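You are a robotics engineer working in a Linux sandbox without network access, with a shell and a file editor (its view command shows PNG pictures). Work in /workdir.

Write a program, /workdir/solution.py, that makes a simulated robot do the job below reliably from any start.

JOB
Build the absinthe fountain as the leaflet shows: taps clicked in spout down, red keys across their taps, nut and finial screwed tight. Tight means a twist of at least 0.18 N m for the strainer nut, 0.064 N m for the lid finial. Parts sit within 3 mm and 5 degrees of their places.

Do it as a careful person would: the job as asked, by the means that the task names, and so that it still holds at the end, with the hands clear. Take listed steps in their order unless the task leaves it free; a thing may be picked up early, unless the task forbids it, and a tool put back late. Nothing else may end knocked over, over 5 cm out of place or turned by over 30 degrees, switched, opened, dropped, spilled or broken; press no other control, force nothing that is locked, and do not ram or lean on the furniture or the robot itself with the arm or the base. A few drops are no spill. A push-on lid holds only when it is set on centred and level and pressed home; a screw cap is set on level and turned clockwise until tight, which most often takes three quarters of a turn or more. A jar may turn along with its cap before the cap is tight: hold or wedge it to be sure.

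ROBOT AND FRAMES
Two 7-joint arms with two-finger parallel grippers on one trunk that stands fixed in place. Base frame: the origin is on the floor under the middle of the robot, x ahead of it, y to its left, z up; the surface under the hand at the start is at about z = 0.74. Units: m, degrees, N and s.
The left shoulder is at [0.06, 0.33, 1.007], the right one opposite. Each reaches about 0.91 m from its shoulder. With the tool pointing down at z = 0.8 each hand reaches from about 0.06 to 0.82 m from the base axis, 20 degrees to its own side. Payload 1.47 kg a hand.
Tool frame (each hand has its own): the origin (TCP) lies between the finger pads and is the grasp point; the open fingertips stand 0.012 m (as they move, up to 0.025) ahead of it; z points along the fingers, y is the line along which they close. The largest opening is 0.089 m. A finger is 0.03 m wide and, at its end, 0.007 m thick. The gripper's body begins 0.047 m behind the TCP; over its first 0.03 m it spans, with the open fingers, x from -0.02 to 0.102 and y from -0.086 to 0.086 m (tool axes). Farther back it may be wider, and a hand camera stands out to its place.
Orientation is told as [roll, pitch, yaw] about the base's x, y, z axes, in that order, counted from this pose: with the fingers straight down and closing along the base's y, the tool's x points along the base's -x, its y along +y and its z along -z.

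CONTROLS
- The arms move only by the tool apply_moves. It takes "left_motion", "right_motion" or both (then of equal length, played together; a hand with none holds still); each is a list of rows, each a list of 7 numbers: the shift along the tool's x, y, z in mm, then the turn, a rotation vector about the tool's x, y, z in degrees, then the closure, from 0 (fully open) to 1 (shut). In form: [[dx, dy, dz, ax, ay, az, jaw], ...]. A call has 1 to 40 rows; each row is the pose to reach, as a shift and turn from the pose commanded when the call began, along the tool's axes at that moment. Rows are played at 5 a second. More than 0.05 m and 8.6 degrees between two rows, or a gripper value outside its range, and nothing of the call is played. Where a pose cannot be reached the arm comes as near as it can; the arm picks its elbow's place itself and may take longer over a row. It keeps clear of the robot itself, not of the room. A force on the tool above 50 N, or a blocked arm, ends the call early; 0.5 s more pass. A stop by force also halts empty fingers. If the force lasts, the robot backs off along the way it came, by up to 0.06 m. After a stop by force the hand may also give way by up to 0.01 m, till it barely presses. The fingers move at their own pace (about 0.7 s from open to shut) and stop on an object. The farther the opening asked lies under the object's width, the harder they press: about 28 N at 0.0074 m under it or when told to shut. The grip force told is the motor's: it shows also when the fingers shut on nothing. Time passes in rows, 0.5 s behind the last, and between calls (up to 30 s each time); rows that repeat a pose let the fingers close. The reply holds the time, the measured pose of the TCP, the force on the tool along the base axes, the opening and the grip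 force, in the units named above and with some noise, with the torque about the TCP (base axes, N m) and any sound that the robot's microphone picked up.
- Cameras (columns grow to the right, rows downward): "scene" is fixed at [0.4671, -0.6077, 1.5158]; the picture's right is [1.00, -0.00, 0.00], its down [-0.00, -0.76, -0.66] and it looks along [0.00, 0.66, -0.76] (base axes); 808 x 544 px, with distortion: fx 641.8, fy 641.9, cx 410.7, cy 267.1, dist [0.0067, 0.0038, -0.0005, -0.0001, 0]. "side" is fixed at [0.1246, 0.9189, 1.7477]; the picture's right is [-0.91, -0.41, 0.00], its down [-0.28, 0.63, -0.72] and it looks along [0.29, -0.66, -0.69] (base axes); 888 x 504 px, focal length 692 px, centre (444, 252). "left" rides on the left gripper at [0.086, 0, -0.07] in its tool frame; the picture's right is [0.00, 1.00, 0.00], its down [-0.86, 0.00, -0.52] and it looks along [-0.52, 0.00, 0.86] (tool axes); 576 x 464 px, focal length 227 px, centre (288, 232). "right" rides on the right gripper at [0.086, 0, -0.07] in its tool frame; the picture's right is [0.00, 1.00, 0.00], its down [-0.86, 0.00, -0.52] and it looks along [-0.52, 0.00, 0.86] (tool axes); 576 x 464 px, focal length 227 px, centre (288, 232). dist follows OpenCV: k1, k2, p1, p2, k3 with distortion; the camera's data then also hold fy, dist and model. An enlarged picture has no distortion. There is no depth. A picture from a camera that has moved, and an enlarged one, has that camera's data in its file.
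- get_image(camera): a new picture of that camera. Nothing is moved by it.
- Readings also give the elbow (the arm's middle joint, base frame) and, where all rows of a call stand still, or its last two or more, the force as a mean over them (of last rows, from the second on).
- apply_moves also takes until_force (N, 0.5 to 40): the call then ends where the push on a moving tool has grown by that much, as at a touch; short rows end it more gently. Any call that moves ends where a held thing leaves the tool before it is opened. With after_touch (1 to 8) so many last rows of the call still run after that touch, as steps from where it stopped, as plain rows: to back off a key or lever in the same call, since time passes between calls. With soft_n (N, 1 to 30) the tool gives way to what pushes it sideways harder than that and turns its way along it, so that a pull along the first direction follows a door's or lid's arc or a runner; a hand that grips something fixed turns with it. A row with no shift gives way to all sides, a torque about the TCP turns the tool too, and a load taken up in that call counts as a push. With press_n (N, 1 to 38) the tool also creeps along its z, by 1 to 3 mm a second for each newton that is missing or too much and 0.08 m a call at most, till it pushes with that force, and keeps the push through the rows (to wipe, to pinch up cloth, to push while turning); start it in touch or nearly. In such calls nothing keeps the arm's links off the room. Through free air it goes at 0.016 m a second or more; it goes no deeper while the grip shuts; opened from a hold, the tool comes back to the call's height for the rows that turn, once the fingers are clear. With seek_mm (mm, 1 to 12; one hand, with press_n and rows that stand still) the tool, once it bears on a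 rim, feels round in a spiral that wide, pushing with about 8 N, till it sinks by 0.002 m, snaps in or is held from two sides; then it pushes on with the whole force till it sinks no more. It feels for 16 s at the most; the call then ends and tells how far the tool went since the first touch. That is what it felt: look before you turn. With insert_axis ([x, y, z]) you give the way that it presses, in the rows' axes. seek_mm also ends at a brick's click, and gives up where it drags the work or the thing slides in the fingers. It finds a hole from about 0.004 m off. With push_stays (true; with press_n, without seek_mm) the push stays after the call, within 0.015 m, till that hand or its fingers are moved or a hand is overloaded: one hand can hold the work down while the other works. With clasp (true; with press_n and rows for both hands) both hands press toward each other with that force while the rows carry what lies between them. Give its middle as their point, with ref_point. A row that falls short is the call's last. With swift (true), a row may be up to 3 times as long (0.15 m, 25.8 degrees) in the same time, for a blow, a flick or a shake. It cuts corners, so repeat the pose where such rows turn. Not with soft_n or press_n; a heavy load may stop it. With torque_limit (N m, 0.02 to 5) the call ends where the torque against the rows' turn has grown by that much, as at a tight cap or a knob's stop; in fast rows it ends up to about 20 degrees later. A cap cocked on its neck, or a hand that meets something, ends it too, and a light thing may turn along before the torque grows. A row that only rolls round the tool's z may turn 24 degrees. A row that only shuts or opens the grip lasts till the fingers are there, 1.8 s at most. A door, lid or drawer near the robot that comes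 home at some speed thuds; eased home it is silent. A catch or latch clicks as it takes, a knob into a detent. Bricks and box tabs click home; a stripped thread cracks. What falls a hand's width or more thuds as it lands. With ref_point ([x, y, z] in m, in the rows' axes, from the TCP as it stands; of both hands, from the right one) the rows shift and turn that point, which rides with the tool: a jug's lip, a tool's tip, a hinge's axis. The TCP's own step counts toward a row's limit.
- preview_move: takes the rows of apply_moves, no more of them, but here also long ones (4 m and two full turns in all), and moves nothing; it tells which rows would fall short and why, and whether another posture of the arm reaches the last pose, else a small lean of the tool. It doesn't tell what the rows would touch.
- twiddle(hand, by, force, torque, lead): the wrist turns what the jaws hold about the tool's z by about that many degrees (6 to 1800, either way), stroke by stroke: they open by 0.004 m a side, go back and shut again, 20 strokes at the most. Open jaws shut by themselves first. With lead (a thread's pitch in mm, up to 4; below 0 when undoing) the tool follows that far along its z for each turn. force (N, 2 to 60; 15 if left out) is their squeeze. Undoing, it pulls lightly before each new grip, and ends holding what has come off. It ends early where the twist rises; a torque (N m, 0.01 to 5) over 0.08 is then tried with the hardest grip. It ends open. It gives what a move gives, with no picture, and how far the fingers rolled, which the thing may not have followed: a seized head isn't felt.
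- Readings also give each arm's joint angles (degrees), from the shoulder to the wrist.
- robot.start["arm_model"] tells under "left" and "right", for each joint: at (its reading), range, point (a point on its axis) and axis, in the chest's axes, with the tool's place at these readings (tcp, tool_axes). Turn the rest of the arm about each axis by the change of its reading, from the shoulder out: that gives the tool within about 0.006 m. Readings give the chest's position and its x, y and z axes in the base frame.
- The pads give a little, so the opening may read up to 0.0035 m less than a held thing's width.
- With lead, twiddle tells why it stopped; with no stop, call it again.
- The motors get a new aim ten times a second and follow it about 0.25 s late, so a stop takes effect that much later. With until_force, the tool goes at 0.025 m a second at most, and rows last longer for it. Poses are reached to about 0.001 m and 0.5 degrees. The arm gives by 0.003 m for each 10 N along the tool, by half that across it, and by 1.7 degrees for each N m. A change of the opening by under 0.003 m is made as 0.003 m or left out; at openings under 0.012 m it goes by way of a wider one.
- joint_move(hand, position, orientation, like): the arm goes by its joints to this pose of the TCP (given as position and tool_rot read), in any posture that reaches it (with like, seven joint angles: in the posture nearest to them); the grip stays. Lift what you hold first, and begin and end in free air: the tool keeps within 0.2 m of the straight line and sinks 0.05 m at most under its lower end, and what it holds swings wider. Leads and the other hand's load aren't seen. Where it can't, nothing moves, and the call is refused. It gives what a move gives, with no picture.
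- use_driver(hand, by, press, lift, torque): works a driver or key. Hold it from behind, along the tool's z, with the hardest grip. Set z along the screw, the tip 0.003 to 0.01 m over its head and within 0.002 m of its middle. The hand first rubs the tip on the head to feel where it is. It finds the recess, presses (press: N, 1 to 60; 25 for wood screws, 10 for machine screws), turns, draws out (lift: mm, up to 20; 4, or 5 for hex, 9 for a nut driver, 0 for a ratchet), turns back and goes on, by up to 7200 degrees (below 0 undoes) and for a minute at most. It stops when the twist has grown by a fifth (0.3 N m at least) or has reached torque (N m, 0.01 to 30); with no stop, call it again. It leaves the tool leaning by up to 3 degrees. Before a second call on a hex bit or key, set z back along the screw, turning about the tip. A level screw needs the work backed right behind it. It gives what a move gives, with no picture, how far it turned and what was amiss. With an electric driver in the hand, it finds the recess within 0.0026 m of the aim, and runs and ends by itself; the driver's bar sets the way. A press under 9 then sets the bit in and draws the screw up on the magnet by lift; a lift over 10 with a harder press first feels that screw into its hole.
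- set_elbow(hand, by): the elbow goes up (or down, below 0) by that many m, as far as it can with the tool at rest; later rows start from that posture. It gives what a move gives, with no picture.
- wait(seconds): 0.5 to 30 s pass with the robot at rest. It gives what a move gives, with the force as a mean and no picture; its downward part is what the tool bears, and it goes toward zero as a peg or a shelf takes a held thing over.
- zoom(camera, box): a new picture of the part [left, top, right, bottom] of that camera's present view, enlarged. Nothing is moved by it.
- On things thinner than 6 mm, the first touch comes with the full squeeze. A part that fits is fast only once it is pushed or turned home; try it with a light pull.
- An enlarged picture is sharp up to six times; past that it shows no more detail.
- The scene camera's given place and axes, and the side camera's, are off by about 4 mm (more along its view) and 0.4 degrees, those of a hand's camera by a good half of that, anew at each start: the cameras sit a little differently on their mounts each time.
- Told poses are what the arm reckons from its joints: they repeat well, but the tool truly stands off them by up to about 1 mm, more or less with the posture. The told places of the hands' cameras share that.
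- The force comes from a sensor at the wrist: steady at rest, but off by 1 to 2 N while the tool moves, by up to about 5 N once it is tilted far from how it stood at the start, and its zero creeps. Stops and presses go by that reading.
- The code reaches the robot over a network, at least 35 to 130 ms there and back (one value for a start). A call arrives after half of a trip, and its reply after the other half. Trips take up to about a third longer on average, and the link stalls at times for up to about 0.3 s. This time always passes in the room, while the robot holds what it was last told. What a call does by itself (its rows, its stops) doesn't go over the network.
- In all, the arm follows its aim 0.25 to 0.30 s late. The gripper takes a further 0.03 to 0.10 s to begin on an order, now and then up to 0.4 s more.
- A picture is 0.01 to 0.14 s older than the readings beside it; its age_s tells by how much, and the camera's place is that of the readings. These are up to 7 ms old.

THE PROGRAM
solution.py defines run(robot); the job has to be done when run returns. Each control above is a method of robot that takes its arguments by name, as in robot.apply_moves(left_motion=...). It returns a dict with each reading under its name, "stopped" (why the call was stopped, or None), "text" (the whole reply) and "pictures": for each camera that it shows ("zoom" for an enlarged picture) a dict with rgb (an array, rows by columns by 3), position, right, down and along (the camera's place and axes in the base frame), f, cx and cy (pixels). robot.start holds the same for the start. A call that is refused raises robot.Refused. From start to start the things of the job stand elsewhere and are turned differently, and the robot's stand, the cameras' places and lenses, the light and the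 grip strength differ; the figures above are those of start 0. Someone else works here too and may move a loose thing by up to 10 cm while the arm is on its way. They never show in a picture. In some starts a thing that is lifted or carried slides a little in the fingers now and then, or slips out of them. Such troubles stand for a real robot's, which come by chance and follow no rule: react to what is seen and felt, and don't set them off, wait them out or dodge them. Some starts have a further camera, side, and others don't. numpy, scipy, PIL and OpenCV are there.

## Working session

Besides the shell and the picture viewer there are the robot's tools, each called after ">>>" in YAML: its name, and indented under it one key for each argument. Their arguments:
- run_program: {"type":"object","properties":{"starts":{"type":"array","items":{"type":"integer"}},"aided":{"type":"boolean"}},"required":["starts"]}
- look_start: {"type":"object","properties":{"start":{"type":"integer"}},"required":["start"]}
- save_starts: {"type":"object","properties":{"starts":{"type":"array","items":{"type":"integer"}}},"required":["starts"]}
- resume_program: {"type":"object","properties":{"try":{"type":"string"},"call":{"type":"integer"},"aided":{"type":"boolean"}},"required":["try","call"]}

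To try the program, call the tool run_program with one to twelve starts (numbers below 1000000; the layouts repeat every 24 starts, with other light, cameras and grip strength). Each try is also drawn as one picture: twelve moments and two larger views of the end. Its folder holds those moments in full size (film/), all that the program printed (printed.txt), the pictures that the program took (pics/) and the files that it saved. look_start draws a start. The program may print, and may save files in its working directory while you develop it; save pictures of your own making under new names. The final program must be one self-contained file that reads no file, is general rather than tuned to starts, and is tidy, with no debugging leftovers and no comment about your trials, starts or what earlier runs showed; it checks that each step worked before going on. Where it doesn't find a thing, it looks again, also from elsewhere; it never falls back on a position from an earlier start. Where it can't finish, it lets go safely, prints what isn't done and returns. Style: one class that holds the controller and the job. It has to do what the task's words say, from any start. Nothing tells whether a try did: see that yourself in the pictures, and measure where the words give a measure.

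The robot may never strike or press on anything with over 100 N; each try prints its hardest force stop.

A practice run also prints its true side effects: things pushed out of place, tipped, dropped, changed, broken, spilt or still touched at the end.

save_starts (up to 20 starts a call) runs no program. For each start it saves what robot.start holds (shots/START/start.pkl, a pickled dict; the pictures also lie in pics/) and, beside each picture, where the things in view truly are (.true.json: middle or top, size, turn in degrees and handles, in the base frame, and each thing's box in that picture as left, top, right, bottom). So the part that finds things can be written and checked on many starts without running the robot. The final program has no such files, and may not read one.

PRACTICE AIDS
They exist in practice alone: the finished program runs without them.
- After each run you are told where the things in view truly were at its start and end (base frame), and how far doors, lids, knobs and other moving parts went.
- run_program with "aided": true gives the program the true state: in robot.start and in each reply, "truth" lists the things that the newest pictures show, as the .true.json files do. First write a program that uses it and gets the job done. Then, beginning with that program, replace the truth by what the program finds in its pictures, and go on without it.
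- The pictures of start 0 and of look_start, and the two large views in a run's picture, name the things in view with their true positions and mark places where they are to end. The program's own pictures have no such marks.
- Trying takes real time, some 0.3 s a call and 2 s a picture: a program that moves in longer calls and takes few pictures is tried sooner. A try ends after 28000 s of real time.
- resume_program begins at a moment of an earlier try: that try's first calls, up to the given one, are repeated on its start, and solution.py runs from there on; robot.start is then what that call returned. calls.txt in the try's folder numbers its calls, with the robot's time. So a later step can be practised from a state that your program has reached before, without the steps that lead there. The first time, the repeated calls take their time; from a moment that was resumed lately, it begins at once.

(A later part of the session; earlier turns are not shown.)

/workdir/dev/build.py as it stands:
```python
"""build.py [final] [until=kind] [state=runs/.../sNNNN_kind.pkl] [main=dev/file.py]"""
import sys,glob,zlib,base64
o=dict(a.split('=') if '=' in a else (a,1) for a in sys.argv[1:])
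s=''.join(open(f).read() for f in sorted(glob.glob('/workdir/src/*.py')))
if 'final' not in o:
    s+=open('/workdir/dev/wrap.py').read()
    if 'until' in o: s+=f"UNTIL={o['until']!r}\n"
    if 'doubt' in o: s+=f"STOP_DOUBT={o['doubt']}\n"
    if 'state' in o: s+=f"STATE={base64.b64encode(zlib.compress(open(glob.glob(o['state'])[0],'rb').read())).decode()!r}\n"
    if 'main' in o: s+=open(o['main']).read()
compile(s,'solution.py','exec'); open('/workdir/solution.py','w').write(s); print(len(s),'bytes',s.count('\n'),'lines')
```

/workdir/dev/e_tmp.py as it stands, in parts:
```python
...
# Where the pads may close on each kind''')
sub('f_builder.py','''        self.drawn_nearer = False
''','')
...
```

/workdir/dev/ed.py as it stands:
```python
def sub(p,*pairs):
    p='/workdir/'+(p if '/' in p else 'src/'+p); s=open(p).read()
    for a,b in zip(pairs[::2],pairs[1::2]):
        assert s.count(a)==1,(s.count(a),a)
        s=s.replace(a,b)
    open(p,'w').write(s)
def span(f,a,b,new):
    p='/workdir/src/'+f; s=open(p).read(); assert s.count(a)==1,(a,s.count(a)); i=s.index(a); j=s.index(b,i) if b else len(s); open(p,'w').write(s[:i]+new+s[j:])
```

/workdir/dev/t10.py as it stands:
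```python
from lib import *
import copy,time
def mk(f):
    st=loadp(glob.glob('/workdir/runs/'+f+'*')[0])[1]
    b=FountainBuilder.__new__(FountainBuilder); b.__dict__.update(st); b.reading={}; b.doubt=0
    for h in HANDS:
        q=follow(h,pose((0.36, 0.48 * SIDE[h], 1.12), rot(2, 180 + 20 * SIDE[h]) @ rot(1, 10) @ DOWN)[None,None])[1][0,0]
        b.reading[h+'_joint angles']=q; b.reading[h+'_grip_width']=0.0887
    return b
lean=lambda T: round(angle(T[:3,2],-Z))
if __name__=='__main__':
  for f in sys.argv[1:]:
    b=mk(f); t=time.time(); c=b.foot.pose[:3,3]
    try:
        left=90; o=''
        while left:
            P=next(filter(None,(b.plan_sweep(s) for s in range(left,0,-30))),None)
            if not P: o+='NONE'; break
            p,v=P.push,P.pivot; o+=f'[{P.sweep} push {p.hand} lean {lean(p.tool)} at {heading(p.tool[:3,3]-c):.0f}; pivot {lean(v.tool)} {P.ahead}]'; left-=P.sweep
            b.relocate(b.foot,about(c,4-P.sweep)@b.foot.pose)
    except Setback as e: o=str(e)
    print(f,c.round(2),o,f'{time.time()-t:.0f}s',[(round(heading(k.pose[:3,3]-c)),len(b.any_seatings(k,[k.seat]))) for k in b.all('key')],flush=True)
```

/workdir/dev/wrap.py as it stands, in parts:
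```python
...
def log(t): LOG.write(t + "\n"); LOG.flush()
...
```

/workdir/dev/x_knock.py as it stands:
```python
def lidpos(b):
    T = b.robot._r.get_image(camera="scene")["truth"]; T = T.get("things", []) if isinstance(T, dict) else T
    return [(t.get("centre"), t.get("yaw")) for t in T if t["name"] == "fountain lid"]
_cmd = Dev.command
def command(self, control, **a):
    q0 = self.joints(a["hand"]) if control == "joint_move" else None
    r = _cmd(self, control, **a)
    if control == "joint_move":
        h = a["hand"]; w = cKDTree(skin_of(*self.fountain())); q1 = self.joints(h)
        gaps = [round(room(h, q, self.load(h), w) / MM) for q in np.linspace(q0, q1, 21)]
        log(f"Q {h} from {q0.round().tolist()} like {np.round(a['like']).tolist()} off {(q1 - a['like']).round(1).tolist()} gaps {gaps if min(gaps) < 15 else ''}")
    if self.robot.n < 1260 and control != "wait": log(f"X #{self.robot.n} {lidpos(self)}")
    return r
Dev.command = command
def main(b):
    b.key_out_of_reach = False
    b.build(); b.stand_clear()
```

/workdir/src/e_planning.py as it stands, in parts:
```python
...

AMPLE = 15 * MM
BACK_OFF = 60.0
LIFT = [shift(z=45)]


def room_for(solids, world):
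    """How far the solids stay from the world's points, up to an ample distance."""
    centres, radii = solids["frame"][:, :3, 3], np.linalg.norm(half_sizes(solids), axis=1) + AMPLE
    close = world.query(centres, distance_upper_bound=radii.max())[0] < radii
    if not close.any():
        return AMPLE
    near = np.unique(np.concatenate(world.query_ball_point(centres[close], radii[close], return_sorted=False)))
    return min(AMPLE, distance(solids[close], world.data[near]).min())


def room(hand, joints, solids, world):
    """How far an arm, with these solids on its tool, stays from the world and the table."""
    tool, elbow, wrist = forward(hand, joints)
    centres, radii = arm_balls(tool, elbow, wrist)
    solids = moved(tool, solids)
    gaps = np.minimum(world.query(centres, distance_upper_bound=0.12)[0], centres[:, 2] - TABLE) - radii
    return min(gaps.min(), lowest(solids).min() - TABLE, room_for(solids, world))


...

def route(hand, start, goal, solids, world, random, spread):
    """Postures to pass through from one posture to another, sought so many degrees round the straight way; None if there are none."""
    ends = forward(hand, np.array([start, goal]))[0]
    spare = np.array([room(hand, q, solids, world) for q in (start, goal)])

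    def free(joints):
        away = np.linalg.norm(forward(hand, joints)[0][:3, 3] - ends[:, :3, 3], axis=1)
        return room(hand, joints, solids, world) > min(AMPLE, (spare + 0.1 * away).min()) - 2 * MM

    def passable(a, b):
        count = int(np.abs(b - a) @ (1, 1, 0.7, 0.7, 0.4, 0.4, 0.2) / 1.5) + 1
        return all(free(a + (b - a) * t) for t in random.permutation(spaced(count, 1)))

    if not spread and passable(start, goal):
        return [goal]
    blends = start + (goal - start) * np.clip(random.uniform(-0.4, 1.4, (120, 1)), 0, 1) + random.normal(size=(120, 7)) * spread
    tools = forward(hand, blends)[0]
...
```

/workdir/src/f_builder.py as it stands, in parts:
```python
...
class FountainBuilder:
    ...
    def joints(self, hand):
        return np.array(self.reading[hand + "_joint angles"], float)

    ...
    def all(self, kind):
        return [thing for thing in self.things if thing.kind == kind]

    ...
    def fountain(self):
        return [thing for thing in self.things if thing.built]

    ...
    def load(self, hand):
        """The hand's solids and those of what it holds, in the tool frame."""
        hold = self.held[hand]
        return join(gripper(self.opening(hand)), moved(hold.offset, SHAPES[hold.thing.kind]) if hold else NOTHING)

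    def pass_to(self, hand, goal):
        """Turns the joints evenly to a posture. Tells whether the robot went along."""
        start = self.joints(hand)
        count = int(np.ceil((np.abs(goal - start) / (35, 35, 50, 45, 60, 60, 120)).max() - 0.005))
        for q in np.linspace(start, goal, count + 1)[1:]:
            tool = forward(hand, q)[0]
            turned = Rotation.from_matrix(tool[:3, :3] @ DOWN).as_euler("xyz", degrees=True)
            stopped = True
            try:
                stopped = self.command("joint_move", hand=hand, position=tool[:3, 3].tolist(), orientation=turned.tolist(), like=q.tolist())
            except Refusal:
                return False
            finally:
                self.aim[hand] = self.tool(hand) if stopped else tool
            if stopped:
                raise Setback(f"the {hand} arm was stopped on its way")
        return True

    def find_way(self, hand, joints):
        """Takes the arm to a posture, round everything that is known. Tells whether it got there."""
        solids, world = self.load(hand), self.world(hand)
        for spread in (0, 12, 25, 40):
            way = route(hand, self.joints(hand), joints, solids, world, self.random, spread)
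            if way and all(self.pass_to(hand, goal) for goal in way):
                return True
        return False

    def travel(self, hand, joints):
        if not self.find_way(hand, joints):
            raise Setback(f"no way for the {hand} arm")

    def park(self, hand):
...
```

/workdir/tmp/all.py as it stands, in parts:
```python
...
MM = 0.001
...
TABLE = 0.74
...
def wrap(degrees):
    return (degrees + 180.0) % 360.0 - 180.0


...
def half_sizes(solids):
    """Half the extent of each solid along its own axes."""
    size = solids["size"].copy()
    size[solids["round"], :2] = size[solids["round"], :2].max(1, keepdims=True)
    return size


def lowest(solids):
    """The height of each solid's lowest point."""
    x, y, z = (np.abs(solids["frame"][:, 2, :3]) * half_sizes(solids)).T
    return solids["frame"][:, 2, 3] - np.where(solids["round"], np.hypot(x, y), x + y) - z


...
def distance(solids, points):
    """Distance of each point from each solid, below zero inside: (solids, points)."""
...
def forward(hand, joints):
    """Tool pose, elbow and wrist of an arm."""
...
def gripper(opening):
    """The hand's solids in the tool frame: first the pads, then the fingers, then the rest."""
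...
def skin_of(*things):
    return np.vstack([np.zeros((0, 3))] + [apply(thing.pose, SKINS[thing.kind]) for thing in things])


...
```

```bash
cd /workdir/dev; python3 - <<'E'
from ed import *
sub('e_planning.py',
'''AMPLE = 15 * MM
''','''AMPLE = 15 * MM
WIDE_BERTH = 40 * MM
''',
'''def room_for(solids, world):
    """How far the solids stay from the world's points, up to an ample distance."""
    centres, radii = solids["frame"][:, :3, 3], np.linalg.norm(half_sizes(solids), axis=1) + AMPLE
''','''def room_for(solids, world, ample=AMPLE):
    """How far the solids stay from the world's points, up to an ample distance."""
    centres, radii = solids["frame"][:, :3, 3], np.linalg.norm(half_sizes(solids), axis=1) + ample
''',
'''        return AMPLE
    near''','''        return ample
    near''',
'''    return min(AMPLE, distance(solids[close]''','''    return min(ample, distance(solids[close]''',
'''def room(hand, joints, solids, world):''','''def room(hand, joints, solids, world, ample=AMPLE):''',
'''distance_upper_bound=0.12)[0]''','''distance_upper_bound=0.105 + ample)[0]''',
'''lowest(solids).min() - TABLE, room_for(solids, world))''','''lowest(solids).min() - TABLE, room_for(solids, world, ample))''',
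'''def route(hand, start, goal, solids, world, random, spread):
    """Postures to pass through from one posture to another, sought so many degrees round the straight way; None if there are none."""
    ends = forward(hand, np.array([start, goal]))[0]
    spare = np.array([room(hand, q, solids, world) for q in (start, goal)])

    def free(joints):
        away = np.linalg.norm(forward(hand, joints)[0][:3, 3] - ends[:, :3, 3], axis=1)
        return room(hand, joints, solids, world) > min(AMPLE, (spare + 0.1 * away).min()) - 2 * MM
''','''def route(hand, start, goal, solids, berths, random, spread):
    """Postures to pass through from one posture to another, sought so many degrees round the straight way; None if there are none.

    Each berth is a world and the distance to keep from it, which may be less near an end that lies closer.
    """
    ends = forward(hand, np.array([start, goal]))[0]
    spares = np.array([[room(hand, q, solids, *berth) for q in (start, goal)] for berth in berths])

    def free(joints):
        away = np.linalg.norm(forward(hand, joints)[0][:3, 3] - ends[:, :3, 3], axis=1) / 0.15
        return all(room(hand, joints, solids, world, ample) > min(ample, (spare + ample * away).min()) - 2 * MM
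                   for (world, ample), spare in zip(berths, spares))
''')
sub('f_builder.py',
'''    def pass_to(self, hand, goal):
        """Turns the joints evenly to a posture. Tells whether the robot went along."""
        start = self.joints(hand)
        count = int(np.ceil((np.abs(goal - start) / (35, 35, 50, 45, 60, 60, 120)).max() - 0.005))
''','''    def pass_to(self, hand, goal, stride=1.0):
        """Turns the joints evenly to a posture, in longer or shorter strides. Tells whether the robot went along."""
        start = self.joints(hand)
        count = int(np.ceil((np.abs(goal - start) / (35, 35, 50, 45, 60, 60, 120)).max() / stride - 0.005))
''',
'''        """Takes the arm to a posture, round everything that is known. Tells whether it got there."""
        solids, world = self.load(hand), self.world(hand)
        for spread in (0, 12, 25, 40):
            way = route(hand, self.joints(hand), joints, solids, world, self.random, spread)
            if way and all(self.pass_to(hand, goal) for goal in way):
                return True
        return False
''','''        """Takes the arm to a posture, round everything that is known. Tells whether it got there.

        It gives the fountain a wide berth if it can, and else passes it in short strides.
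        """
        solids, tight = self.load(hand), [(self.world(hand), AMPLE)]
        wide = tight + [(cKDTree(skin_of(*self.fountain())), WIDE_BERTH)]
        for (berths, stride), spread in product([(wide, 1.0), (tight, 0.4)], (0, 12, 25, 40)):
            way = route(hand, self.joints(hand), joints, solids, berths, self.random, spread)
            if way and all(self.pass_to(hand, goal, stride) for goal in way):
                return True
        return False
''')
E
grep -n "route(\|pass_to(\|find_way(\|def skin_of" -A0 ../src/*.py; grep -n "def skin_of" -A6 ../src/*.py; cat ../src/g_looking.py
```

```text
../src/c_parts.py:113:def skin_of(*things):
--
../src/e_planning.py:199:def route(hand, start, goal, solids, berths, random, spread):
--
../src/f_builder.py:154:    def pass_to(self, hand, goal, stride=1.0):
--
../src/f_builder.py:172:    def find_way(self, hand, joints):
--
../src/f_builder.py:180:            way = route(hand, self.joints(hand), joints, solids, berths, self.random, spread)
../src/f_builder.py:181:            if way and all(self.pass_to(hand, goal, stride) for goal in way):
--
../src/f_builder.py:186:        if not self.find_way(hand, joints):
--
../src/g_looking.py:75:            if self.find_way(hand, best.joints):
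--
../src/h_handling.py:211:            if strain.min() < np.inf and self.find_way(hand, joints[strain.argmin(), 0]):
../src/c_parts.py:113:def skin_of(*things):
../src/c_parts.py-114-    return np.vstack([np.zeros((0, 3))] + [apply(thing.pose, SKINS[thing.kind]) for thing in things])
../src/c_parts.py-115-
../src/c_parts.py-116-
../src/c_parts.py-117-# ---------------------------------------------------------------- the leaflet
../src/c_parts.py-118-
../src/c_parts.py-119-# The parts in their order: what each sits on and where, how far out it is lined up, and from how much higher it comes (mm).

    # ------------------------------------------------------------ looking

    def picture(self, hand, points=None):
        """A view from a hand's camera: all that it sees, or enlarged on the points."""
        self.rest()
        lens = self.lenses[hand]
        size = np.array(lens["rgb"].shape[1::-1], float)
        camera = self.tool(hand) @ self.cameras.get(hand, CAMERA)
        centre, half = size / 2, size / 2
        if points is not None:
            seen = apply(np.linalg.inv(camera), points)
            pixels = seen[:, :2] / np.maximum(seen[:, 2:], 0.02) * lens["f"] + (lens["cx"], lens["cy"])
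            half = half * np.clip(((np.ptp(pixels, axis=0) + 24) / size).max(), 1 / 6, 1)
            centre = np.clip((pixels.min(0) + pixels.max(0)) / 2, half, size - half)
        frame = np.clip(np.r_[centre - half, centre + half], 0, np.r_[size, size])
        picture = self.robot.zoom(camera=hand, box=frame.tolist())["pictures"]["zoom"]
        other = OTHER[hand]
        hands = join(moved(self.tool(hand), gripper(self.opening(hand))[:14]), moved(self.tool(other), gripper(self.opening(other))))
        view = make_view(picture, camera, hands)
        view.hands = hands
        return view

    def screens(self, others, seen):
        """The solids of the other things that may hide those to be seen. Only what lies in the bowl is looked at through it."""
        solids = solids_of(*others)
        return opaque(solids) if any(thing and thing.kind in ("bowl", "nut") for thing in seen) else solids

    def measure(self, views, things, bodies):
        """Fits the bodies of these things to the views, in which the other things may hide them."""
        others = self.screens([thing for thing in self.things if not any(thing is own for own in things)], things)
        for view in views:
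            view.blockers = join(view.hands, others)
        wider = [Record(**{**vars(body), "freedom": 3 * body.freedom}) for body in bodies]
        fit(views, bodies, 1.5 * MM)
        if min(body.quality for body in bodies) < 0.5:
            fit(views, wider, 1.5 * MM)
            if sum(wide.quality - body.quality for wide, body in zip(wider, bodies)) > 0.08:
                for body, wide in zip(bodies, wider):
                    vars(body).update(vars(wide))

    def calibrate(self, hand):
        """Finds where the camera sits on the hand, from how it sees the open pads."""
        tool, skin = self.tool(hand), surface(pads(FULL_OPENING))
        views = [self.picture(hand, apply(tool, skin[skin[:, 1] * side > 0])) for side in (-1, 1)]
        for view in views:
            view.camera, view.eye, view.blockers = CAMERA, CAMERA[:3, 3], NOTHING
        body = make_body(pads(FULL_OPENING), np.eye(4), 2.5, 0)
        fit(views, [body], 0)
        self.cameras[hand] = np.linalg.inv(body.pose) @ CAMERA if body.quality > 0.45 else CAMERA

    def aim_camera(self, hand, centre, directions, costs, distances, world):
        """Takes the camera to the best place from which it sees the centre from one of the directions."""
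        spans, rolls, tips = np.array(list(product(distances, np.arange(0, 360, 30), (0, 20)))).T
        solids = gripper(FULL_OPENING)
        here = self.joints(hand)

        def from_direction(i):
            d = directions[i]
            facing = pose(centre, rot(2, heading(d)) @ rot(1, angle(d, Z) + 180))
            tools = facing @ shift(z=-spans / MM) @ turn(2, rolls) @ turn(0, -tips) @ np.linalg.inv(CAMERA)
            strain, joints = follow(hand, tools[:, None])
            strain += costs[i] + 6 * (spans - min(distances)) + tips / 100 + np.abs(joints[:, 0] - here).sum(1) / 1000

            def check(k):
                roomy = room(hand, joints[k, 0], solids, world) > 0.9 * AMPLE
                return Record(cost=strain[k], joints=joints[k, 0], direction=d) if roomy else None

            return cheapest(strain, check, 12)

        for _ in range(3):
            best = cheapest(costs + 0.3, from_direction)
            if not best:
                break
            if self.find_way(hand, best.joints):
                if self.jaws[hand] < FULL_OPENING:
                    self.set_jaws(hand, FULL_OPENING)
                return
            costs = costs + 3 * (angle(directions, best.direction) < 35)
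        raise Setback(f"the {hand} camera finds no place to look from")

    def watch(self, hand, marks, other_eye=None, extra=(), steep=False):
        """Takes the camera to where it sees the marks (points, by thing) well, and from another side than the other eye."""
        centre = np.vstack([points for _, points in marks]).mean(0)
        directions = np.array([rot(2, a) @ rot(1, -e) @ X for a, e in product(range(0, 360, 20), (18, 30, 45, 60, 75))])
        costs = (8 * (1 - directions[:, 2]) if steep else 0.5 * np.abs(directions[:, 2] - 0.5)) + self.doubt * self.random.random(len(directions))
        if other_eye is not None:
            costs += 4 * (1 - np.sin(np.radians(angle(directions, other_eye - centre))))
        other = moved(self.tool(OTHER[hand]), gripper(self.opening(OTHER[hand])))
        for thing, points in marks:
            near = [t for t in self.things if t is not thing and np.linalg.norm(t.pose[:3, 3] - centre) < 0.3]
            blockers = join(other, self.screens(near, [seen for seen, _ in marks]))
            points = self.random.permutation(points)[:40]
            shown = np.array([1 - hidden(blockers, centre + 0.2 * d, points, MM).mean() for d in directions])
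            costs += 4 * (1 - shown / (shown.max() + 1e-6))
        self.aim_camera(hand, centre, directions, costs, (0.19, 0.24, 0.3), self.world(hand, extra=extra))

    def overlook(self, hand, spot):
        """A wide view of the table from above the spot."""
        directions = unit(np.array([Z] + list(Z + 0.3 * circle(1, 0, 1))))
        self.aim_camera(hand, np.r_[spot, TABLE], directions, 0.02 * angle(directions, Z), (0.36, 0.42, 0.48), self.world(hand))
        if hand not in self.cameras:
            self.calibrate(hand)
        view = self.picture(hand)
        view.shares, view.open = classify(view), uncovered(view, view.hands)
        return view

    def survey(self):
        """Looks the table over and finds all that isn't built in yet; looks from further places while something is missing."""
        known = self.fountain()
        views = []
        for attempt in range(3):
            for hand in HANDS:
                self.park(OTHER[hand])
                for spot in ((0.72, 0.22), (0.56, 0.03), (0.46, 0.25)):
                    jitter = self.random.uniform(-0.08, 0.08, 2) * (attempt > 0 or self.doubt > 0)
                    views.append(self.overlook(hand, np.multiply(spot, (1, SIDE[hand])) + jitter))
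            self.area = table_top(views)
            self.things = known + recognise(views, self.area, known)
            if not self.things:
                continue
            self.clutter = find_clutter(views, self.area, self.things)
            if all(len(self.all(kind)) == COUNT.get(kind, 1) for kind in SHAPES):
                break
        self.park(HANDS[-1])
        if not self.all("foot"):
            raise Setback("no foot was found")

    def relocate(self, thing, at):
        """Corrects a thing's pose, and that of everything built together with it."""
        change = at @ np.linalg.inv(thing.pose)
        for other in self.things:
            if other is thing or (thing.built and other.built):
                other.pose = change @ other.pose

    def ground(self):
        """Sets the fountain back on the table, from which a fit to the pictures may have shifted it."""
        self.relocate(self.foot, pose(Z * (TABLE - self.foot.pose[2, 3])) @ self.foot.pose)

    def confirm(self, hand, thing):
        """Takes a close look at a thing on the table before it is picked up."""
        view = self.picture(hand, skin_of(thing))
        bodies = [on_table(make_thing(thing.kind, at), 3, 8) for at in [thing.pose] + thing.rivals]
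        for body in bodies:
            self.measure([view], [thing], [body])
        best = max(bodies, key=lambda body: body.seen * (body.quality - 0.3 + 0.04 * (body is bodies[0])))
        if best.quality < 0.4:
            raise Setback(f"the {thing.kind} isn't where it was")
        turned = turned_key(view, best.pose) if thing.kind == "key" and angle(best.pose[:3, 2], Z) < 10 else None
        thing.pose, thing.rivals = best.pose if turned is None else turned, []
        return best is bodies[0]

    def standing(self, built, at, shifts, turns):
        """Built things, to be fitted as one with their foot at this pose."""
        return make_body(moved(np.linalg.inv(self.foot.pose), solids_of(*built)), at, shifts, (0, 0, turns), pivot=np.zeros(3))

    def carried(self, hand, sunk):
        """What a hand holds, to be fitted: it may have sunk (mm), slid and turned between the pads."""
        hold, axes = self.held[hand], self.tool(hand)[:3, :3]
        at = pose(axes @ (axes[2] * (1, 0, 1)) * -sunk * MM) @ hold.thing.pose
        return make_body(SHAPES[hold.thing.kind], at, (2.5, 0.6, 2.5), (1.5, 4, 2.5), axes,
                         apply(np.linalg.inv(at) @ self.tool(hand), (0, 0, 0.015)))

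    def look_round(self, stance, marks, points, sides):
        """Views of the points from a hand's own camera, and from so many sides by the other hand, which stays out of its way."""
        hand = stance.hand
        views = [self.picture(hand, points)]
        for side in range(sides):
            self.watch(OTHER[hand], marks, views[-1].eye if side == sides - 1 else None, swept(stance))
            views.append(self.picture(OTHER[hand], points))
        return views

    def look_closely(self, marks, points, steep=False):
        """Views of the points from two sides, one by each hand; the first may have to be from above."""
        first = HANDS[int(points[:, 1].mean() > self.foot.pose[1, 3] + 0.04) if steep else 0]
        self.watch(first, marks, steep=steep)
        self.watch(OTHER[first], marks, apply(self.tool(first), CAMERA[:3, 3]))
        return [self.picture(hand, points) for hand in (first, OTHER[first])]

    def read_foot(self):
        """Takes a close look at the top of the stem, to learn where the foot stands and how it is turned."""
        foot = self.foot
        foot.built = True
        top = skin_of(*self.fountain())
        top = top[np.abs(top[:, 2] - TABLE - 0.16) < 0.035]
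        views = self.look_closely([(foot, top)], top)
        bodies = [self.standing(self.fountain(), foot.pose @ turn(2, yaw), (2, 2, 0.3), 6) for yaw in range(-30, 60, 15)]
        for body in bodies:
            self.measure(views, self.fountain(), [body])
        best = max(bodies, key=lambda body: body.quality)
        if best.quality < 0.35:
            raise Setback("the stem isn't seen where it should be")
        self.relocate(foot, best.pose)
        self.ground()

    def read_hold(self, hand, views, parent=None, solids=None):
        """Learns how the thing lies between the pads and, from these solids of it, where its parent stands."""
        hold, fits = self.held[hand], []
        for sunk in (0, 13, 26):
            bodies = [make_body(solids, parent.pose, (1.5, 1.5, 0.6), (0, 0, 2), pivot=np.zeros(3))] if parent else []
            bodies.append(self.carried(hand, sunk))
            self.measure(views, [hold.thing, parent], bodies)
            fits.append(Record(bodies=bodies, cost=0.06 * (sunk > 0) - bodies[-1].quality))
            if bodies[-1].quality > 0.62:
                break
        bodies = min(fits, key=lambda found: found.cost).bodies
        if parent and parent.kind == "lid" and bodies[0].quality < 0.55:
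            parent.done = False
            raise Setback("the lid doesn't lie as it was put")
        if min(body.quality for body in bodies) < 0.35:
            raise Setback(f"the {hold.thing.kind} isn't seen in the hand as it should be")
        hold.offset, hold.thing.pose = np.linalg.inv(self.tool(hand)) @ bodies[-1].pose, bodies[-1].pose
        if parent:
            self.relocate(parent, bodies[0].pose)

    def inspect(self, thing, stance=None):
        """Measures where a built thing sits; tells how far (mm) and by how much (degrees) it is out of its seat.

        With a stance, that hand looks from where it is.
        """
        key = thing.kind == "key"
        others = [other for other in self.fountain() if other is not thing and (not key or other.kind in ("sleeve", "hub", "tap"))]
        skin, rest = skin_of(thing), skin_of(*others)
        marks, points = [(thing, skin)], np.vstack([skin, rest[cKDTree(skin).query(rest)[0] < 35 * MM]])
        views = self.look_round(stance, marks, points, 1 + (self.doubt > 0)) if stance else self.look_closely(marks, points, key)
        at = turned_key(views[0], pose(thing.pose[:3, 3], place_of(thing.seat)[:3, :3])) if key else thing.pose
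        fixed = self.standing(others, self.foot.pose, (1.5, 1.5, 0.5), 1)
        freedom = {"key": (1.5, (0.5, 0.5, 0)), "lid": (3, 3)}.get(thing.kind, (1.5, (1, 1, 3)))
        seated = make_body(SHAPES[thing.kind], thing.pose if at is None else at, *freedom)
        self.measure(views, others + [thing], [fixed, seated])
        if at is None or min(fixed.quality, seated.quality) < 0.3:
            thing.built = fixed.quality < 0.3 or not (self.doubt or (at is None and seated.quality < 0.4))
            raise Setback(f"the {thing.kind} isn't seen in its place")
        self.relocate(self.foot, fixed.pose)
        differences = [difference(place, seated.pose) for place in place_of(thing.seat) @ SYMMETRY[thing.kind]]
        thing.index = np.argmin([np.linalg.norm(r) for _, r in differences])
        thing.pose, (d, r) = seated.pose, differences[thing.index]
        self.ground()
        if len(differences) > 4:
            r = r[:2]
        return np.linalg.norm(d) / MM, np.linalg.norm(r)
```

```bash
cd /workdir/dev; cat > t23.py <<'E'
from t10 import *
b=mk('075_start75/s1237')
q0=np.array([90,18,-62,135,-4,27,68.]);q1=np.array([92,27,-75,132,-19,-46,-142.])
S=gripper(23); W=b.world('right'); F=cKDTree(skin_of(*b.fountain()))
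print(room('right',q0,S,cKDTree(np.zeros((0,3))),WIDE_BERTH))
for seed in range(4):
  rnd=np.random.default_rng(seed)
  for spread in (0,12,25,40):
    t=time.time(); way=route('right',q0,q1,S,[(W,AMPLE),(F,WIDE_BERTH)],rnd,spread)
    if way:
        w=[q0]+way
        print(seed,spread,f'{time.time()-t:.1f}s',[[round(1000*room('right',q,S,F,0.06)) for q in np.linspace(a,c,8)] for a,c in zip(w,w[1:])]); break
    print(seed,spread,'none',f'{time.time()-t:.1f}s')
E
cd ..; python3 dev/build.py until=key doubt=0.5 state=runs/075_start75/s1237_finial.pkl main=dev/x_knock.py; cd dev; python3 t23.py; grep -n "until\|doubt" wrap.py build.py | head
```

```text
210383 bytes 2523 lines
0.04
0 0 1.5s [[60, 53, 41, 46, 60, 60, 60, 60], [60, 60, 60, 60, 55, 44, 45, 54], [54, 50, 45, 41, 37, 32, 27, 21]]
1 0 none 2.0s
1 12 0.5s [[60, 60, 60, 60, 59, 59, 60, 60], [60, 60, 53, 44, 41, 43, 50, 60], [60, 60, 56, 50, 44, 34, 25, 21]]
2 0 0.8s [[60, 60, 60, 60, 60, 60, 60, 60], [60, 53, 48, 44, 49, 55, 60, 60], [60, 60, 60, 54, 44, 35, 28, 21]]
3 0 1.4s [[60, 60, 60, 55, 55, 60, 60, 60], [60, 60, 60, 58, 54, 58, 55, 57], [57, 50, 44, 40, 38, 37, 30, 21]]
wrap.py:80:        if kind == UNTIL or (self.doubt >= STOP_DOUBT): raise KeyboardInterrupt
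build.py:1:"""build.py [final] [until=kind] [state=runs/.../sNNNN_kind.pkl] [main=dev/file.py]"""
build.py:7:    if 'until' in o: s+=f"UNTIL={o['until']!r}\n"
build.py:8:    if 'doubt' in o: s+=f"STOP_DOUBT={o['doubt']}\n"
```

>>> resume_program:
  try: "075_start75"
  call: 1237

```text
start 75: the program ran to its end; ended at 2328 s after 2 calls; force stops 0; side effects: none; picture: runs/077_start75/film.png
truly, at the start (base frame, m): stem sleeve middle [0.698, 0.091, 0.79], turned 7.0 degrees; tap hub middle [0.724, -0.171, 0.755], turned 164.0 degrees; tap key middle [0.376, -0.33, 0.756], turned 42.0 degrees; tap key middle [0.469, -0.325, 0.756], turned 162.0 degrees; tap key middle [0.5, -0.055, 0.756], turned 6.0 degrees; tap key middle [0.471, -0.204, 0.756], turned -47.0 degrees; bowl seal middle [0.769, -0.275, 0.744], turned 27.0 degrees; fountain bowl middle [0.71, 0.189, 0.782], turned 90.0 degrees; fountain lid middle [0.567, 0.194, 0.765], turned 78.0 degrees; drip tap middle [0.412, 0.195, 0.761], turned -86.0 degrees; drip tap middle [0.416, 0.143, 0.761], turned -86.0 degrees; drip tap middle [0.42, 0.091, 0.761], turned -86.0 degrees; drip tap middle [0.423, 0.04, 0.761], turned -86.0 degrees; strainer nut middle [0.578, -0.238, 0.752], turned -43.0 degrees; lid finial middle [0.494, -0.15, 0.751], turned 78.0 degrees; tap holder middle [0.424, 0.118, 0.748], turned -86.0 degrees
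truly, at the end (base frame, m): stem sleeve middle [0.621, -0.011, 0.83], turned -10.0 degrees; tap hub middle [0.621, -0.011, 0.895], turned 178.0 degrees; tap key middle [0.55, -0.009, 0.906], turned -93.0 degrees; tap key middle [0.62, -0.082, 0.906], turned -2.0 degrees; tap key middle [0.693, -0.012, 0.906], turned -93.0 degrees; tap key middle [0.624, 0.061, 0.906], turned 177.0 degrees; bowl seal middle [0.622, -0.01, 0.914], turned 82.0 degrees; fountain bowl middle [0.621, -0.01, 0.961], turned 55.0 degrees; fountain lid middle [0.622, -0.01, 1.022], turned 49.0 degrees; drip tap middle [0.623, 0.049, 0.889], turned 178.0 degrees; drip tap middle [0.619, -0.07, 0.889], turned -2.0 degrees; drip tap middle [0.681, -0.012, 0.889], turned 88.0 degrees; drip tap middle [0.562, -0.009, 0.889], turned -92.0 degrees; lid finial middle [0.494, -0.15, 0.751], turned 78.0 degrees; fountain foot middle [0.621, -0.011, 0.837], turned -91.0 degrees; key holder middle [0.42, -0.145, 0.748], turned -90.0 degrees
mera="scene")["truth"]; T = T.get("things", []) if isinstance(T, dict) else T
        ~~~~~~~~~~~~~~~~~~~~~~~~~~~~~~~~~~~~^^^^^^^^^
KeyError: 'truth'

calls 1238 real 3 cpu 1
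```

>>> resume_program:
  try: "075_start75"
  call: 1237
  aided: true

```text
start 75: the program ran to its end; ended at 2356 s after 32 calls; force stops 0; side effects: af finial is still touched; picture: runs/078_start75/film.png
truly, at the start (base frame, m): stem sleeve middle [0.698, 0.091, 0.79], turned 7.0 degrees; tap hub middle [0.724, -0.171, 0.755], turned 164.0 degrees; tap key middle [0.376, -0.33, 0.756], turned 42.0 degrees; tap key middle [0.469, -0.325, 0.756], turned 162.0 degrees; tap key middle [0.5, -0.055, 0.756], turned 6.0 degrees; tap key middle [0.471, -0.204, 0.756], turned -47.0 degrees; bowl seal middle [0.769, -0.275, 0.744], turned 27.0 degrees; fountain bowl middle [0.71, 0.189, 0.782], turned 90.0 degrees; fountain lid middle [0.567, 0.194, 0.765], turned 78.0 degrees; drip tap middle [0.412, 0.195, 0.761], turned -86.0 degrees; drip tap middle [0.416, 0.143, 0.761], turned -86.0 degrees; drip tap middle [0.42, 0.091, 0.761], turned -86.0 degrees; drip tap middle [0.423, 0.04, 0.761], turned -86.0 degrees; strainer nut middle [0.578, -0.238, 0.752], turned -43.0 degrees; lid finial middle [0.494, -0.15, 0.751], turned 78.0 degrees; tap holder middle [0.424, 0.118, 0.748], turned -86.0 degrees
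truly, at the end (base frame, m): stem sleeve middle [0.621, -0.011, 0.83], turned -10.0 degrees; tap hub middle [0.621, -0.011, 0.895], turned 178.0 degrees; tap key middle [0.55, -0.009, 0.906], turned -93.0 degrees; tap key middle [0.62, -0.082, 0.906], turned -2.0 degrees; tap key middle [0.693, -0.012, 0.906], turned -93.0 degrees; tap key middle [0.624, 0.061, 0.906], turned 177.0 degrees; bowl seal middle [0.622, -0.01, 0.914], turned 82.0 degrees; fountain bowl middle [0.621, -0.01, 0.961], turned 55.0 degrees; fountain lid middle [0.622, -0.01, 1.022], turned 49.0 degrees; drip tap middle [0.623, 0.049, 0.889], turned 178.0 degrees; drip tap middle [0.619, -0.07, 0.889], turned -2.0 degrees; drip tap middle [0.681, -0.012, 0.889], turned 88.0 degrees; drip tap middle [0.562, -0.009, 0.889], turned -92.0 degrees; lid finial middle [0.493, -0.151, 0.796], turned 78.0 degrees; key holder middle [0.42, -0.145, 0.748], turned -90.0 degrees; fountain foot middle [0.621, -0.011, 0.837], turned -91.0 degrees
l", "wb"))
                                                                          ^^^^^^^^^^
AttributeError: 'list' object has no attribute 'data'

calls 1254 real 39 cpu 5
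```

```bash
cd /workdir; cat dev/wrap.py
```

```text
# ================= development wrapper
import pickle, base64, time, zlib, traceback, re
LOG = open("log.txt", "w")
class Proxy:
    def __init__(s, robot, n=0):
        s._r, s.n, s.Refused = robot, n, robot.Refused
        s.start = robot.start
    def __getattr__(s, name):
        f = getattr(s._r, name)
        def call(**kw):
            s.n += 1
            try: L = f(**kw)
            except s.Refused as e:
                log(f"#{s.n} {name} REFUSED {e} {kw.get('hand')} {np.round(kw.get('position', 0), 3)} {np.round(kw.get('like', 0))} | {getattr(s, 'q', '')}"); raise
            s.q = [L.get(h + "_joint angles") for h in HANDS]
            if name not in ("zoom", "wait"):
                hs = [h for h in HANDS if h + "_motion" in kw or kw.get("hand") == h]
                t = " | ".join(f"{h[0]} p={np.round(np.array(L[h+'_position'])*1000,1).tolist()} r={L[h+'_tool_rot']} F={L[h+'_ft_force']} M={L[h+'_moment']} w={L[h+'_grip_width']*1000:.1f}" for h in hs)
                rows = [kw[h + "_motion"] for h in hs if h + "_motion" in kw]
                ex = {k: v for k, v in kw.items() if k not in ("left_motion", "right_motion", "hand", "position", "orientation", "like")}
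                log(f"#{s.n} {L['clock']} {name[:5]} {[(len(r), np.round(r[-1],1).tolist()) for r in rows] or ''} {ex or ''} {t} {(L['stopped'] or '')[:70]} {' '.join(re.findall('heard.*', L['text']))}".replace(", ", ","))
            return L
        return call
def log(t): LOG.write(t + "\n"); LOG.flush()
def overlay(view, bodies):
    im = (255 * (view.rgb / 255.) ** (1 / 1.3)).astype(np.uint8).copy()
    for k, b in enumerate(bodies):
        p, _ = edges(moved(b.pose, b.solids), view.eye, max(0.5 * MM, 5 * np.linalg.norm(b.pose[:3, 3] - view.eye) / view.f))
        p = p[((p - view.eye) @ view.camera[:3, 2] > 0.01)]
        p = p[~hidden(view.blockers, view.eye, p, 0.3 * MM)]
        for u, w in project(view, p) + 0.5:
            if 0 <= u < im.shape[1] - 1 and 0 <= w < im.shape[0] - 1: im[int(w):int(w) + 2, int(u):int(u) + 2] = [(0, 255, 0), (0, 200, 255), (255, 0, 255)][k % 3]
    return im
_make_view = make_view
def make_view(picture, camera, blockers):
    v = _make_view(picture, camera, blockers); v.rgb = picture["rgb"]; v.lens = {k: picture[k] for k in ("f", "cx", "cy")}; return v
_route = route
def route(hand, start, goal, solids, world, random, spread):
    t = time.process_time(); w = _route(hand, start, goal, solids, world, random, spread)
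    if w is None or spread:
        log(f"   route {hand} spread {spread} {w and len(w)} {time.process_time()-t:.0f}s")
        if w is None and spread == 0: pickle.dump((hand, start, goal, solids, world.data.astype(np.float32)), open(f"route{int(time.time()-T0)}.pkl", "wb"))
    return w
class Dev(FountainBuilder):
    k = 0
    def measure(self, views, things, bodies):
        before = [b.pose.copy() for b in bodies]
        import copy; b0 = copy.deepcopy(bodies)
        super().measure(views, things, bodies)
        self.k += 1; name = f"m{self.robot.n:04d}_{self.k % 100:02d}_{things[0].kind}"
        ims = [overlay(v, bodies) for v in views]; H = max(i.shape[0] for i in ims)
        cv2.imwrite(name + ".jpg", np.hstack([np.pad(i, ((0, H - i.shape[0]), (0, 0), (0, 0))) for i in ims])[..., ::-1])
        pickle.dump(([dict(rgb=cv2.imencode(".jpg", v.rgb, [1, 97])[1], lens=v.lens, camera=v.camera, blockers=v.blockers, hands=v.hands) for v in views], b0), open(name + ".pkl", "wb"))
        log(f"   {name} " + " ".join(f"q={b.quality:.2f}/{b.seen} d={np.round((apply(b.pose,b.pivot)-apply(p,b.pivot))/MM,1).tolist()} r={np.round(Rotation.from_matrix(b.pose[:3,:3]@p[:3,:3].T).as_rotvec(degrees=True),1).tolist()}" for b, p in zip(bodies, before)).replace(", ", ","))
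    def report(self, text):
        if isinstance(text, Exception) and not isinstance(text, Setback): log("SETBACK CRASH " + traceback.format_exc())
        super().report(text); log(f"== #{self.robot.n} {self.reading['clock']:.0f}s {'SETBACK ' * isinstance(text, Setback)}{text}")
    def twist(self, hand, thing):
        t = super().twist(hand, thing)
        if self.jaws[hand] == 0 and thing.kind != 'foot': log(f"   twist {t:.3f} from {thing.turned:.0f}")
        return t
    def inspect(self, thing, stance=None):
        r = super().inspect(thing, stance); d, a = difference(place_of(thing.seat) @ SYMMETRY[thing.kind][thing.index], thing.pose)
        log(f"   inspect {thing.kind} {np.round(d/MM,1)} {np.round(a,1)}"); return r
    def survey(self):
        super().survey(); log("   survey " + " ".join(f"{t.kind}({t.pose[0,3]*1000:.0f},{t.pose[1,3]*1000:.0f},{angle(t.pose[:3,2],Z):.0f};{t.score:.2f})" for t in self.things if not t.built or t.kind == "foot"))
    def plan_turning(self, thing):
        s = super().plan_turning(thing); log(f"== turning {s.hand} lean {angle(s.tool[:3,2],-Z):.0f} arc {s.arc.first}..{s.arc.last} cost {s.cost:.1f}"); return s
    def take(self, plan):
        f = lambda s: f"{s.hand} lean {angle(s.tool[:3,2],-Z):.0f} cost {s.cost:.1f}" if hasattr(s, "tool") else "held"
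        log(f"== take {plan.thing.kind} at {np.round(plan.thing.pose[:3,3],3)} w={plan.pick.grip.width} {f(plan.pick)} -> {f(plan.put)} {'STOPOVER' * hasattr(plan, 'place')}{'RELAY' * hasattr(plan, 'meeting')}")
        return super().take(plan)
    def step(self, kind):
        state = {k: v for k, v in self.__dict__.items() if k not in ("robot", "reading")}
        state["lenses"] = {h: dict(l, rgb=np.zeros(l["rgb"].shape[:2] + (0,))) for h, l in self.lenses.items()}
        pickle.dump((self.robot.n, state), open(f"s{self.robot.n:04d}_{kind}.pkl", "wb"))
        log(f"== step {kind} at call {self.robot.n} clock {self.reading['clock']} real {time.time()-T0:.0f} cpu {time.process_time():.0f}")
        if kind == UNTIL or (self.doubt >= STOP_DOUBT): raise KeyboardInterrupt
        super().step(kind)
UNTIL = None; STOP_DOUBT = 9; STATE = None; T0 = time.time()
def main(b): b.build(); b.stand_clear()
def run(robot):
    if STATE:
        n, state = pickle.loads(zlib.decompress(base64.b64decode(STATE)))
        b = Dev.__new__(Dev); b.__dict__.update(state); b.robot = Proxy(robot, n); b.reading = robot.start
    else: b = Dev(Proxy(robot))
    try: main(b)
    except KeyboardInterrupt: pass
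    except Exception: t = traceback.format_exc(); log(t); print(t[-150:])
    print(f"calls {b.robot.n} real {time.time()-T0:.0f} cpu {time.process_time():.0f}")
```

```bash
cd /workdir; python3 - <<'E'
s=open('dev/wrap.py').read()
s=s.replace('''        log(f"   route {hand} spread {spread} {w and len(w)} {time.process_time()-t:.0f}s")
        if w is None and spread == 0: pickle.dump((hand, start, goal, solids, world.data.astype(np.float32)), open(f"route{int(time.time()-T0)}.pkl", "wb"))
''','''        log(f"   route {hand} berths {len(world)} spread {spread} {w and len(w)} {time.process_time()-t:.0f}s")
''')
open('dev/wrap.py','w').write(s)
E
python3 dev/build.py until=key doubt=0.5 state=runs/075_start75/s1237_finial.pkl main=dev/x_knock.py
```

```text
210246 bytes 2522 lines
```

>>> resume_program:
  try: "075_start75"
  call: 1237
  aided: true

```text
start 75: the program ran to its end; ended at 2598 s after 183 calls; force stops 0; side effects: none; picture: runs/079_start75/film.png
truly, at the start (base frame, m): stem sleeve middle [0.698, 0.091, 0.79], turned 7.0 degrees; tap hub middle [0.724, -0.171, 0.755], turned 164.0 degrees; tap key middle [0.376, -0.33, 0.756], turned 42.0 degrees; tap key middle [0.469, -0.325, 0.756], turned 162.0 degrees; tap key middle [0.5, -0.055, 0.756], turned 6.0 degrees; tap key middle [0.471, -0.204, 0.756], turned -47.0 degrees; bowl seal middle [0.769, -0.275, 0.744], turned 27.0 degrees; fountain bowl middle [0.71, 0.189, 0.782], turned 90.0 degrees; fountain lid middle [0.567, 0.194, 0.765], turned 78.0 degrees; drip tap middle [0.412, 0.195, 0.761], turned -86.0 degrees; drip tap middle [0.416, 0.143, 0.761], turned -86.0 degrees; drip tap middle [0.42, 0.091, 0.761], turned -86.0 degrees; drip tap middle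 [0.423, 0.04, 0.761], turned -86.0 degrees; strainer nut middle [0.578, -0.238, 0.752], turned -43.0 degrees; lid finial middle [0.494, -0.15, 0.751], turned 78.0 degrees; tap holder middle [0.424, 0.118, 0.748], turned -86.0 degrees
truly, at the end (base frame, m): stem sleeve middle [0.621, -0.011, 0.83], turned -10.0 degrees; tap hub middle [0.621, -0.011, 0.895], turned 178.0 degrees; tap key middle [0.55, -0.009, 0.906], turned -93.0 degrees; tap key middle [0.62, -0.082, 0.906], turned -3.0 degrees; tap key middle [0.693, -0.012, 0.906], turned -93.0 degrees; tap key middle [0.624, 0.061, 0.906], turned 177.0 degrees; bowl seal middle [0.622, -0.01, 0.914], turned 82.0 degrees; fountain bowl middle [0.622, -0.01, 0.961], turned 55.0 degrees; fountain lid middle [0.622, -0.011, 1.022], turned 35.0 degrees; drip tap middle [0.623, 0.049, 0.889], turned 178.0 degrees; drip tap middle [0.619, -0.07, 0.889], turned -2.0 degrees; drip tap middle [0.681, -0.012, 0.889], turned 88.0 degrees; drip tap middle [0.562, -0.009, 0.889], turned -92.0 degrees; lid finial middle [0.622, -0.011, 1.053], turned -137.0 degrees; fountain foot middle [0.621, -0.011, 0.837], turned -91.0 degrees; tap holder middle [0.424, 0.118, 0.748], turned -86.0 degrees
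2563 s: the finial is tight at 0.11 N m
2575 s: the finial sits: 0.2 mm, 0.2 degrees
calls 1400 real 649 cpu 59
```

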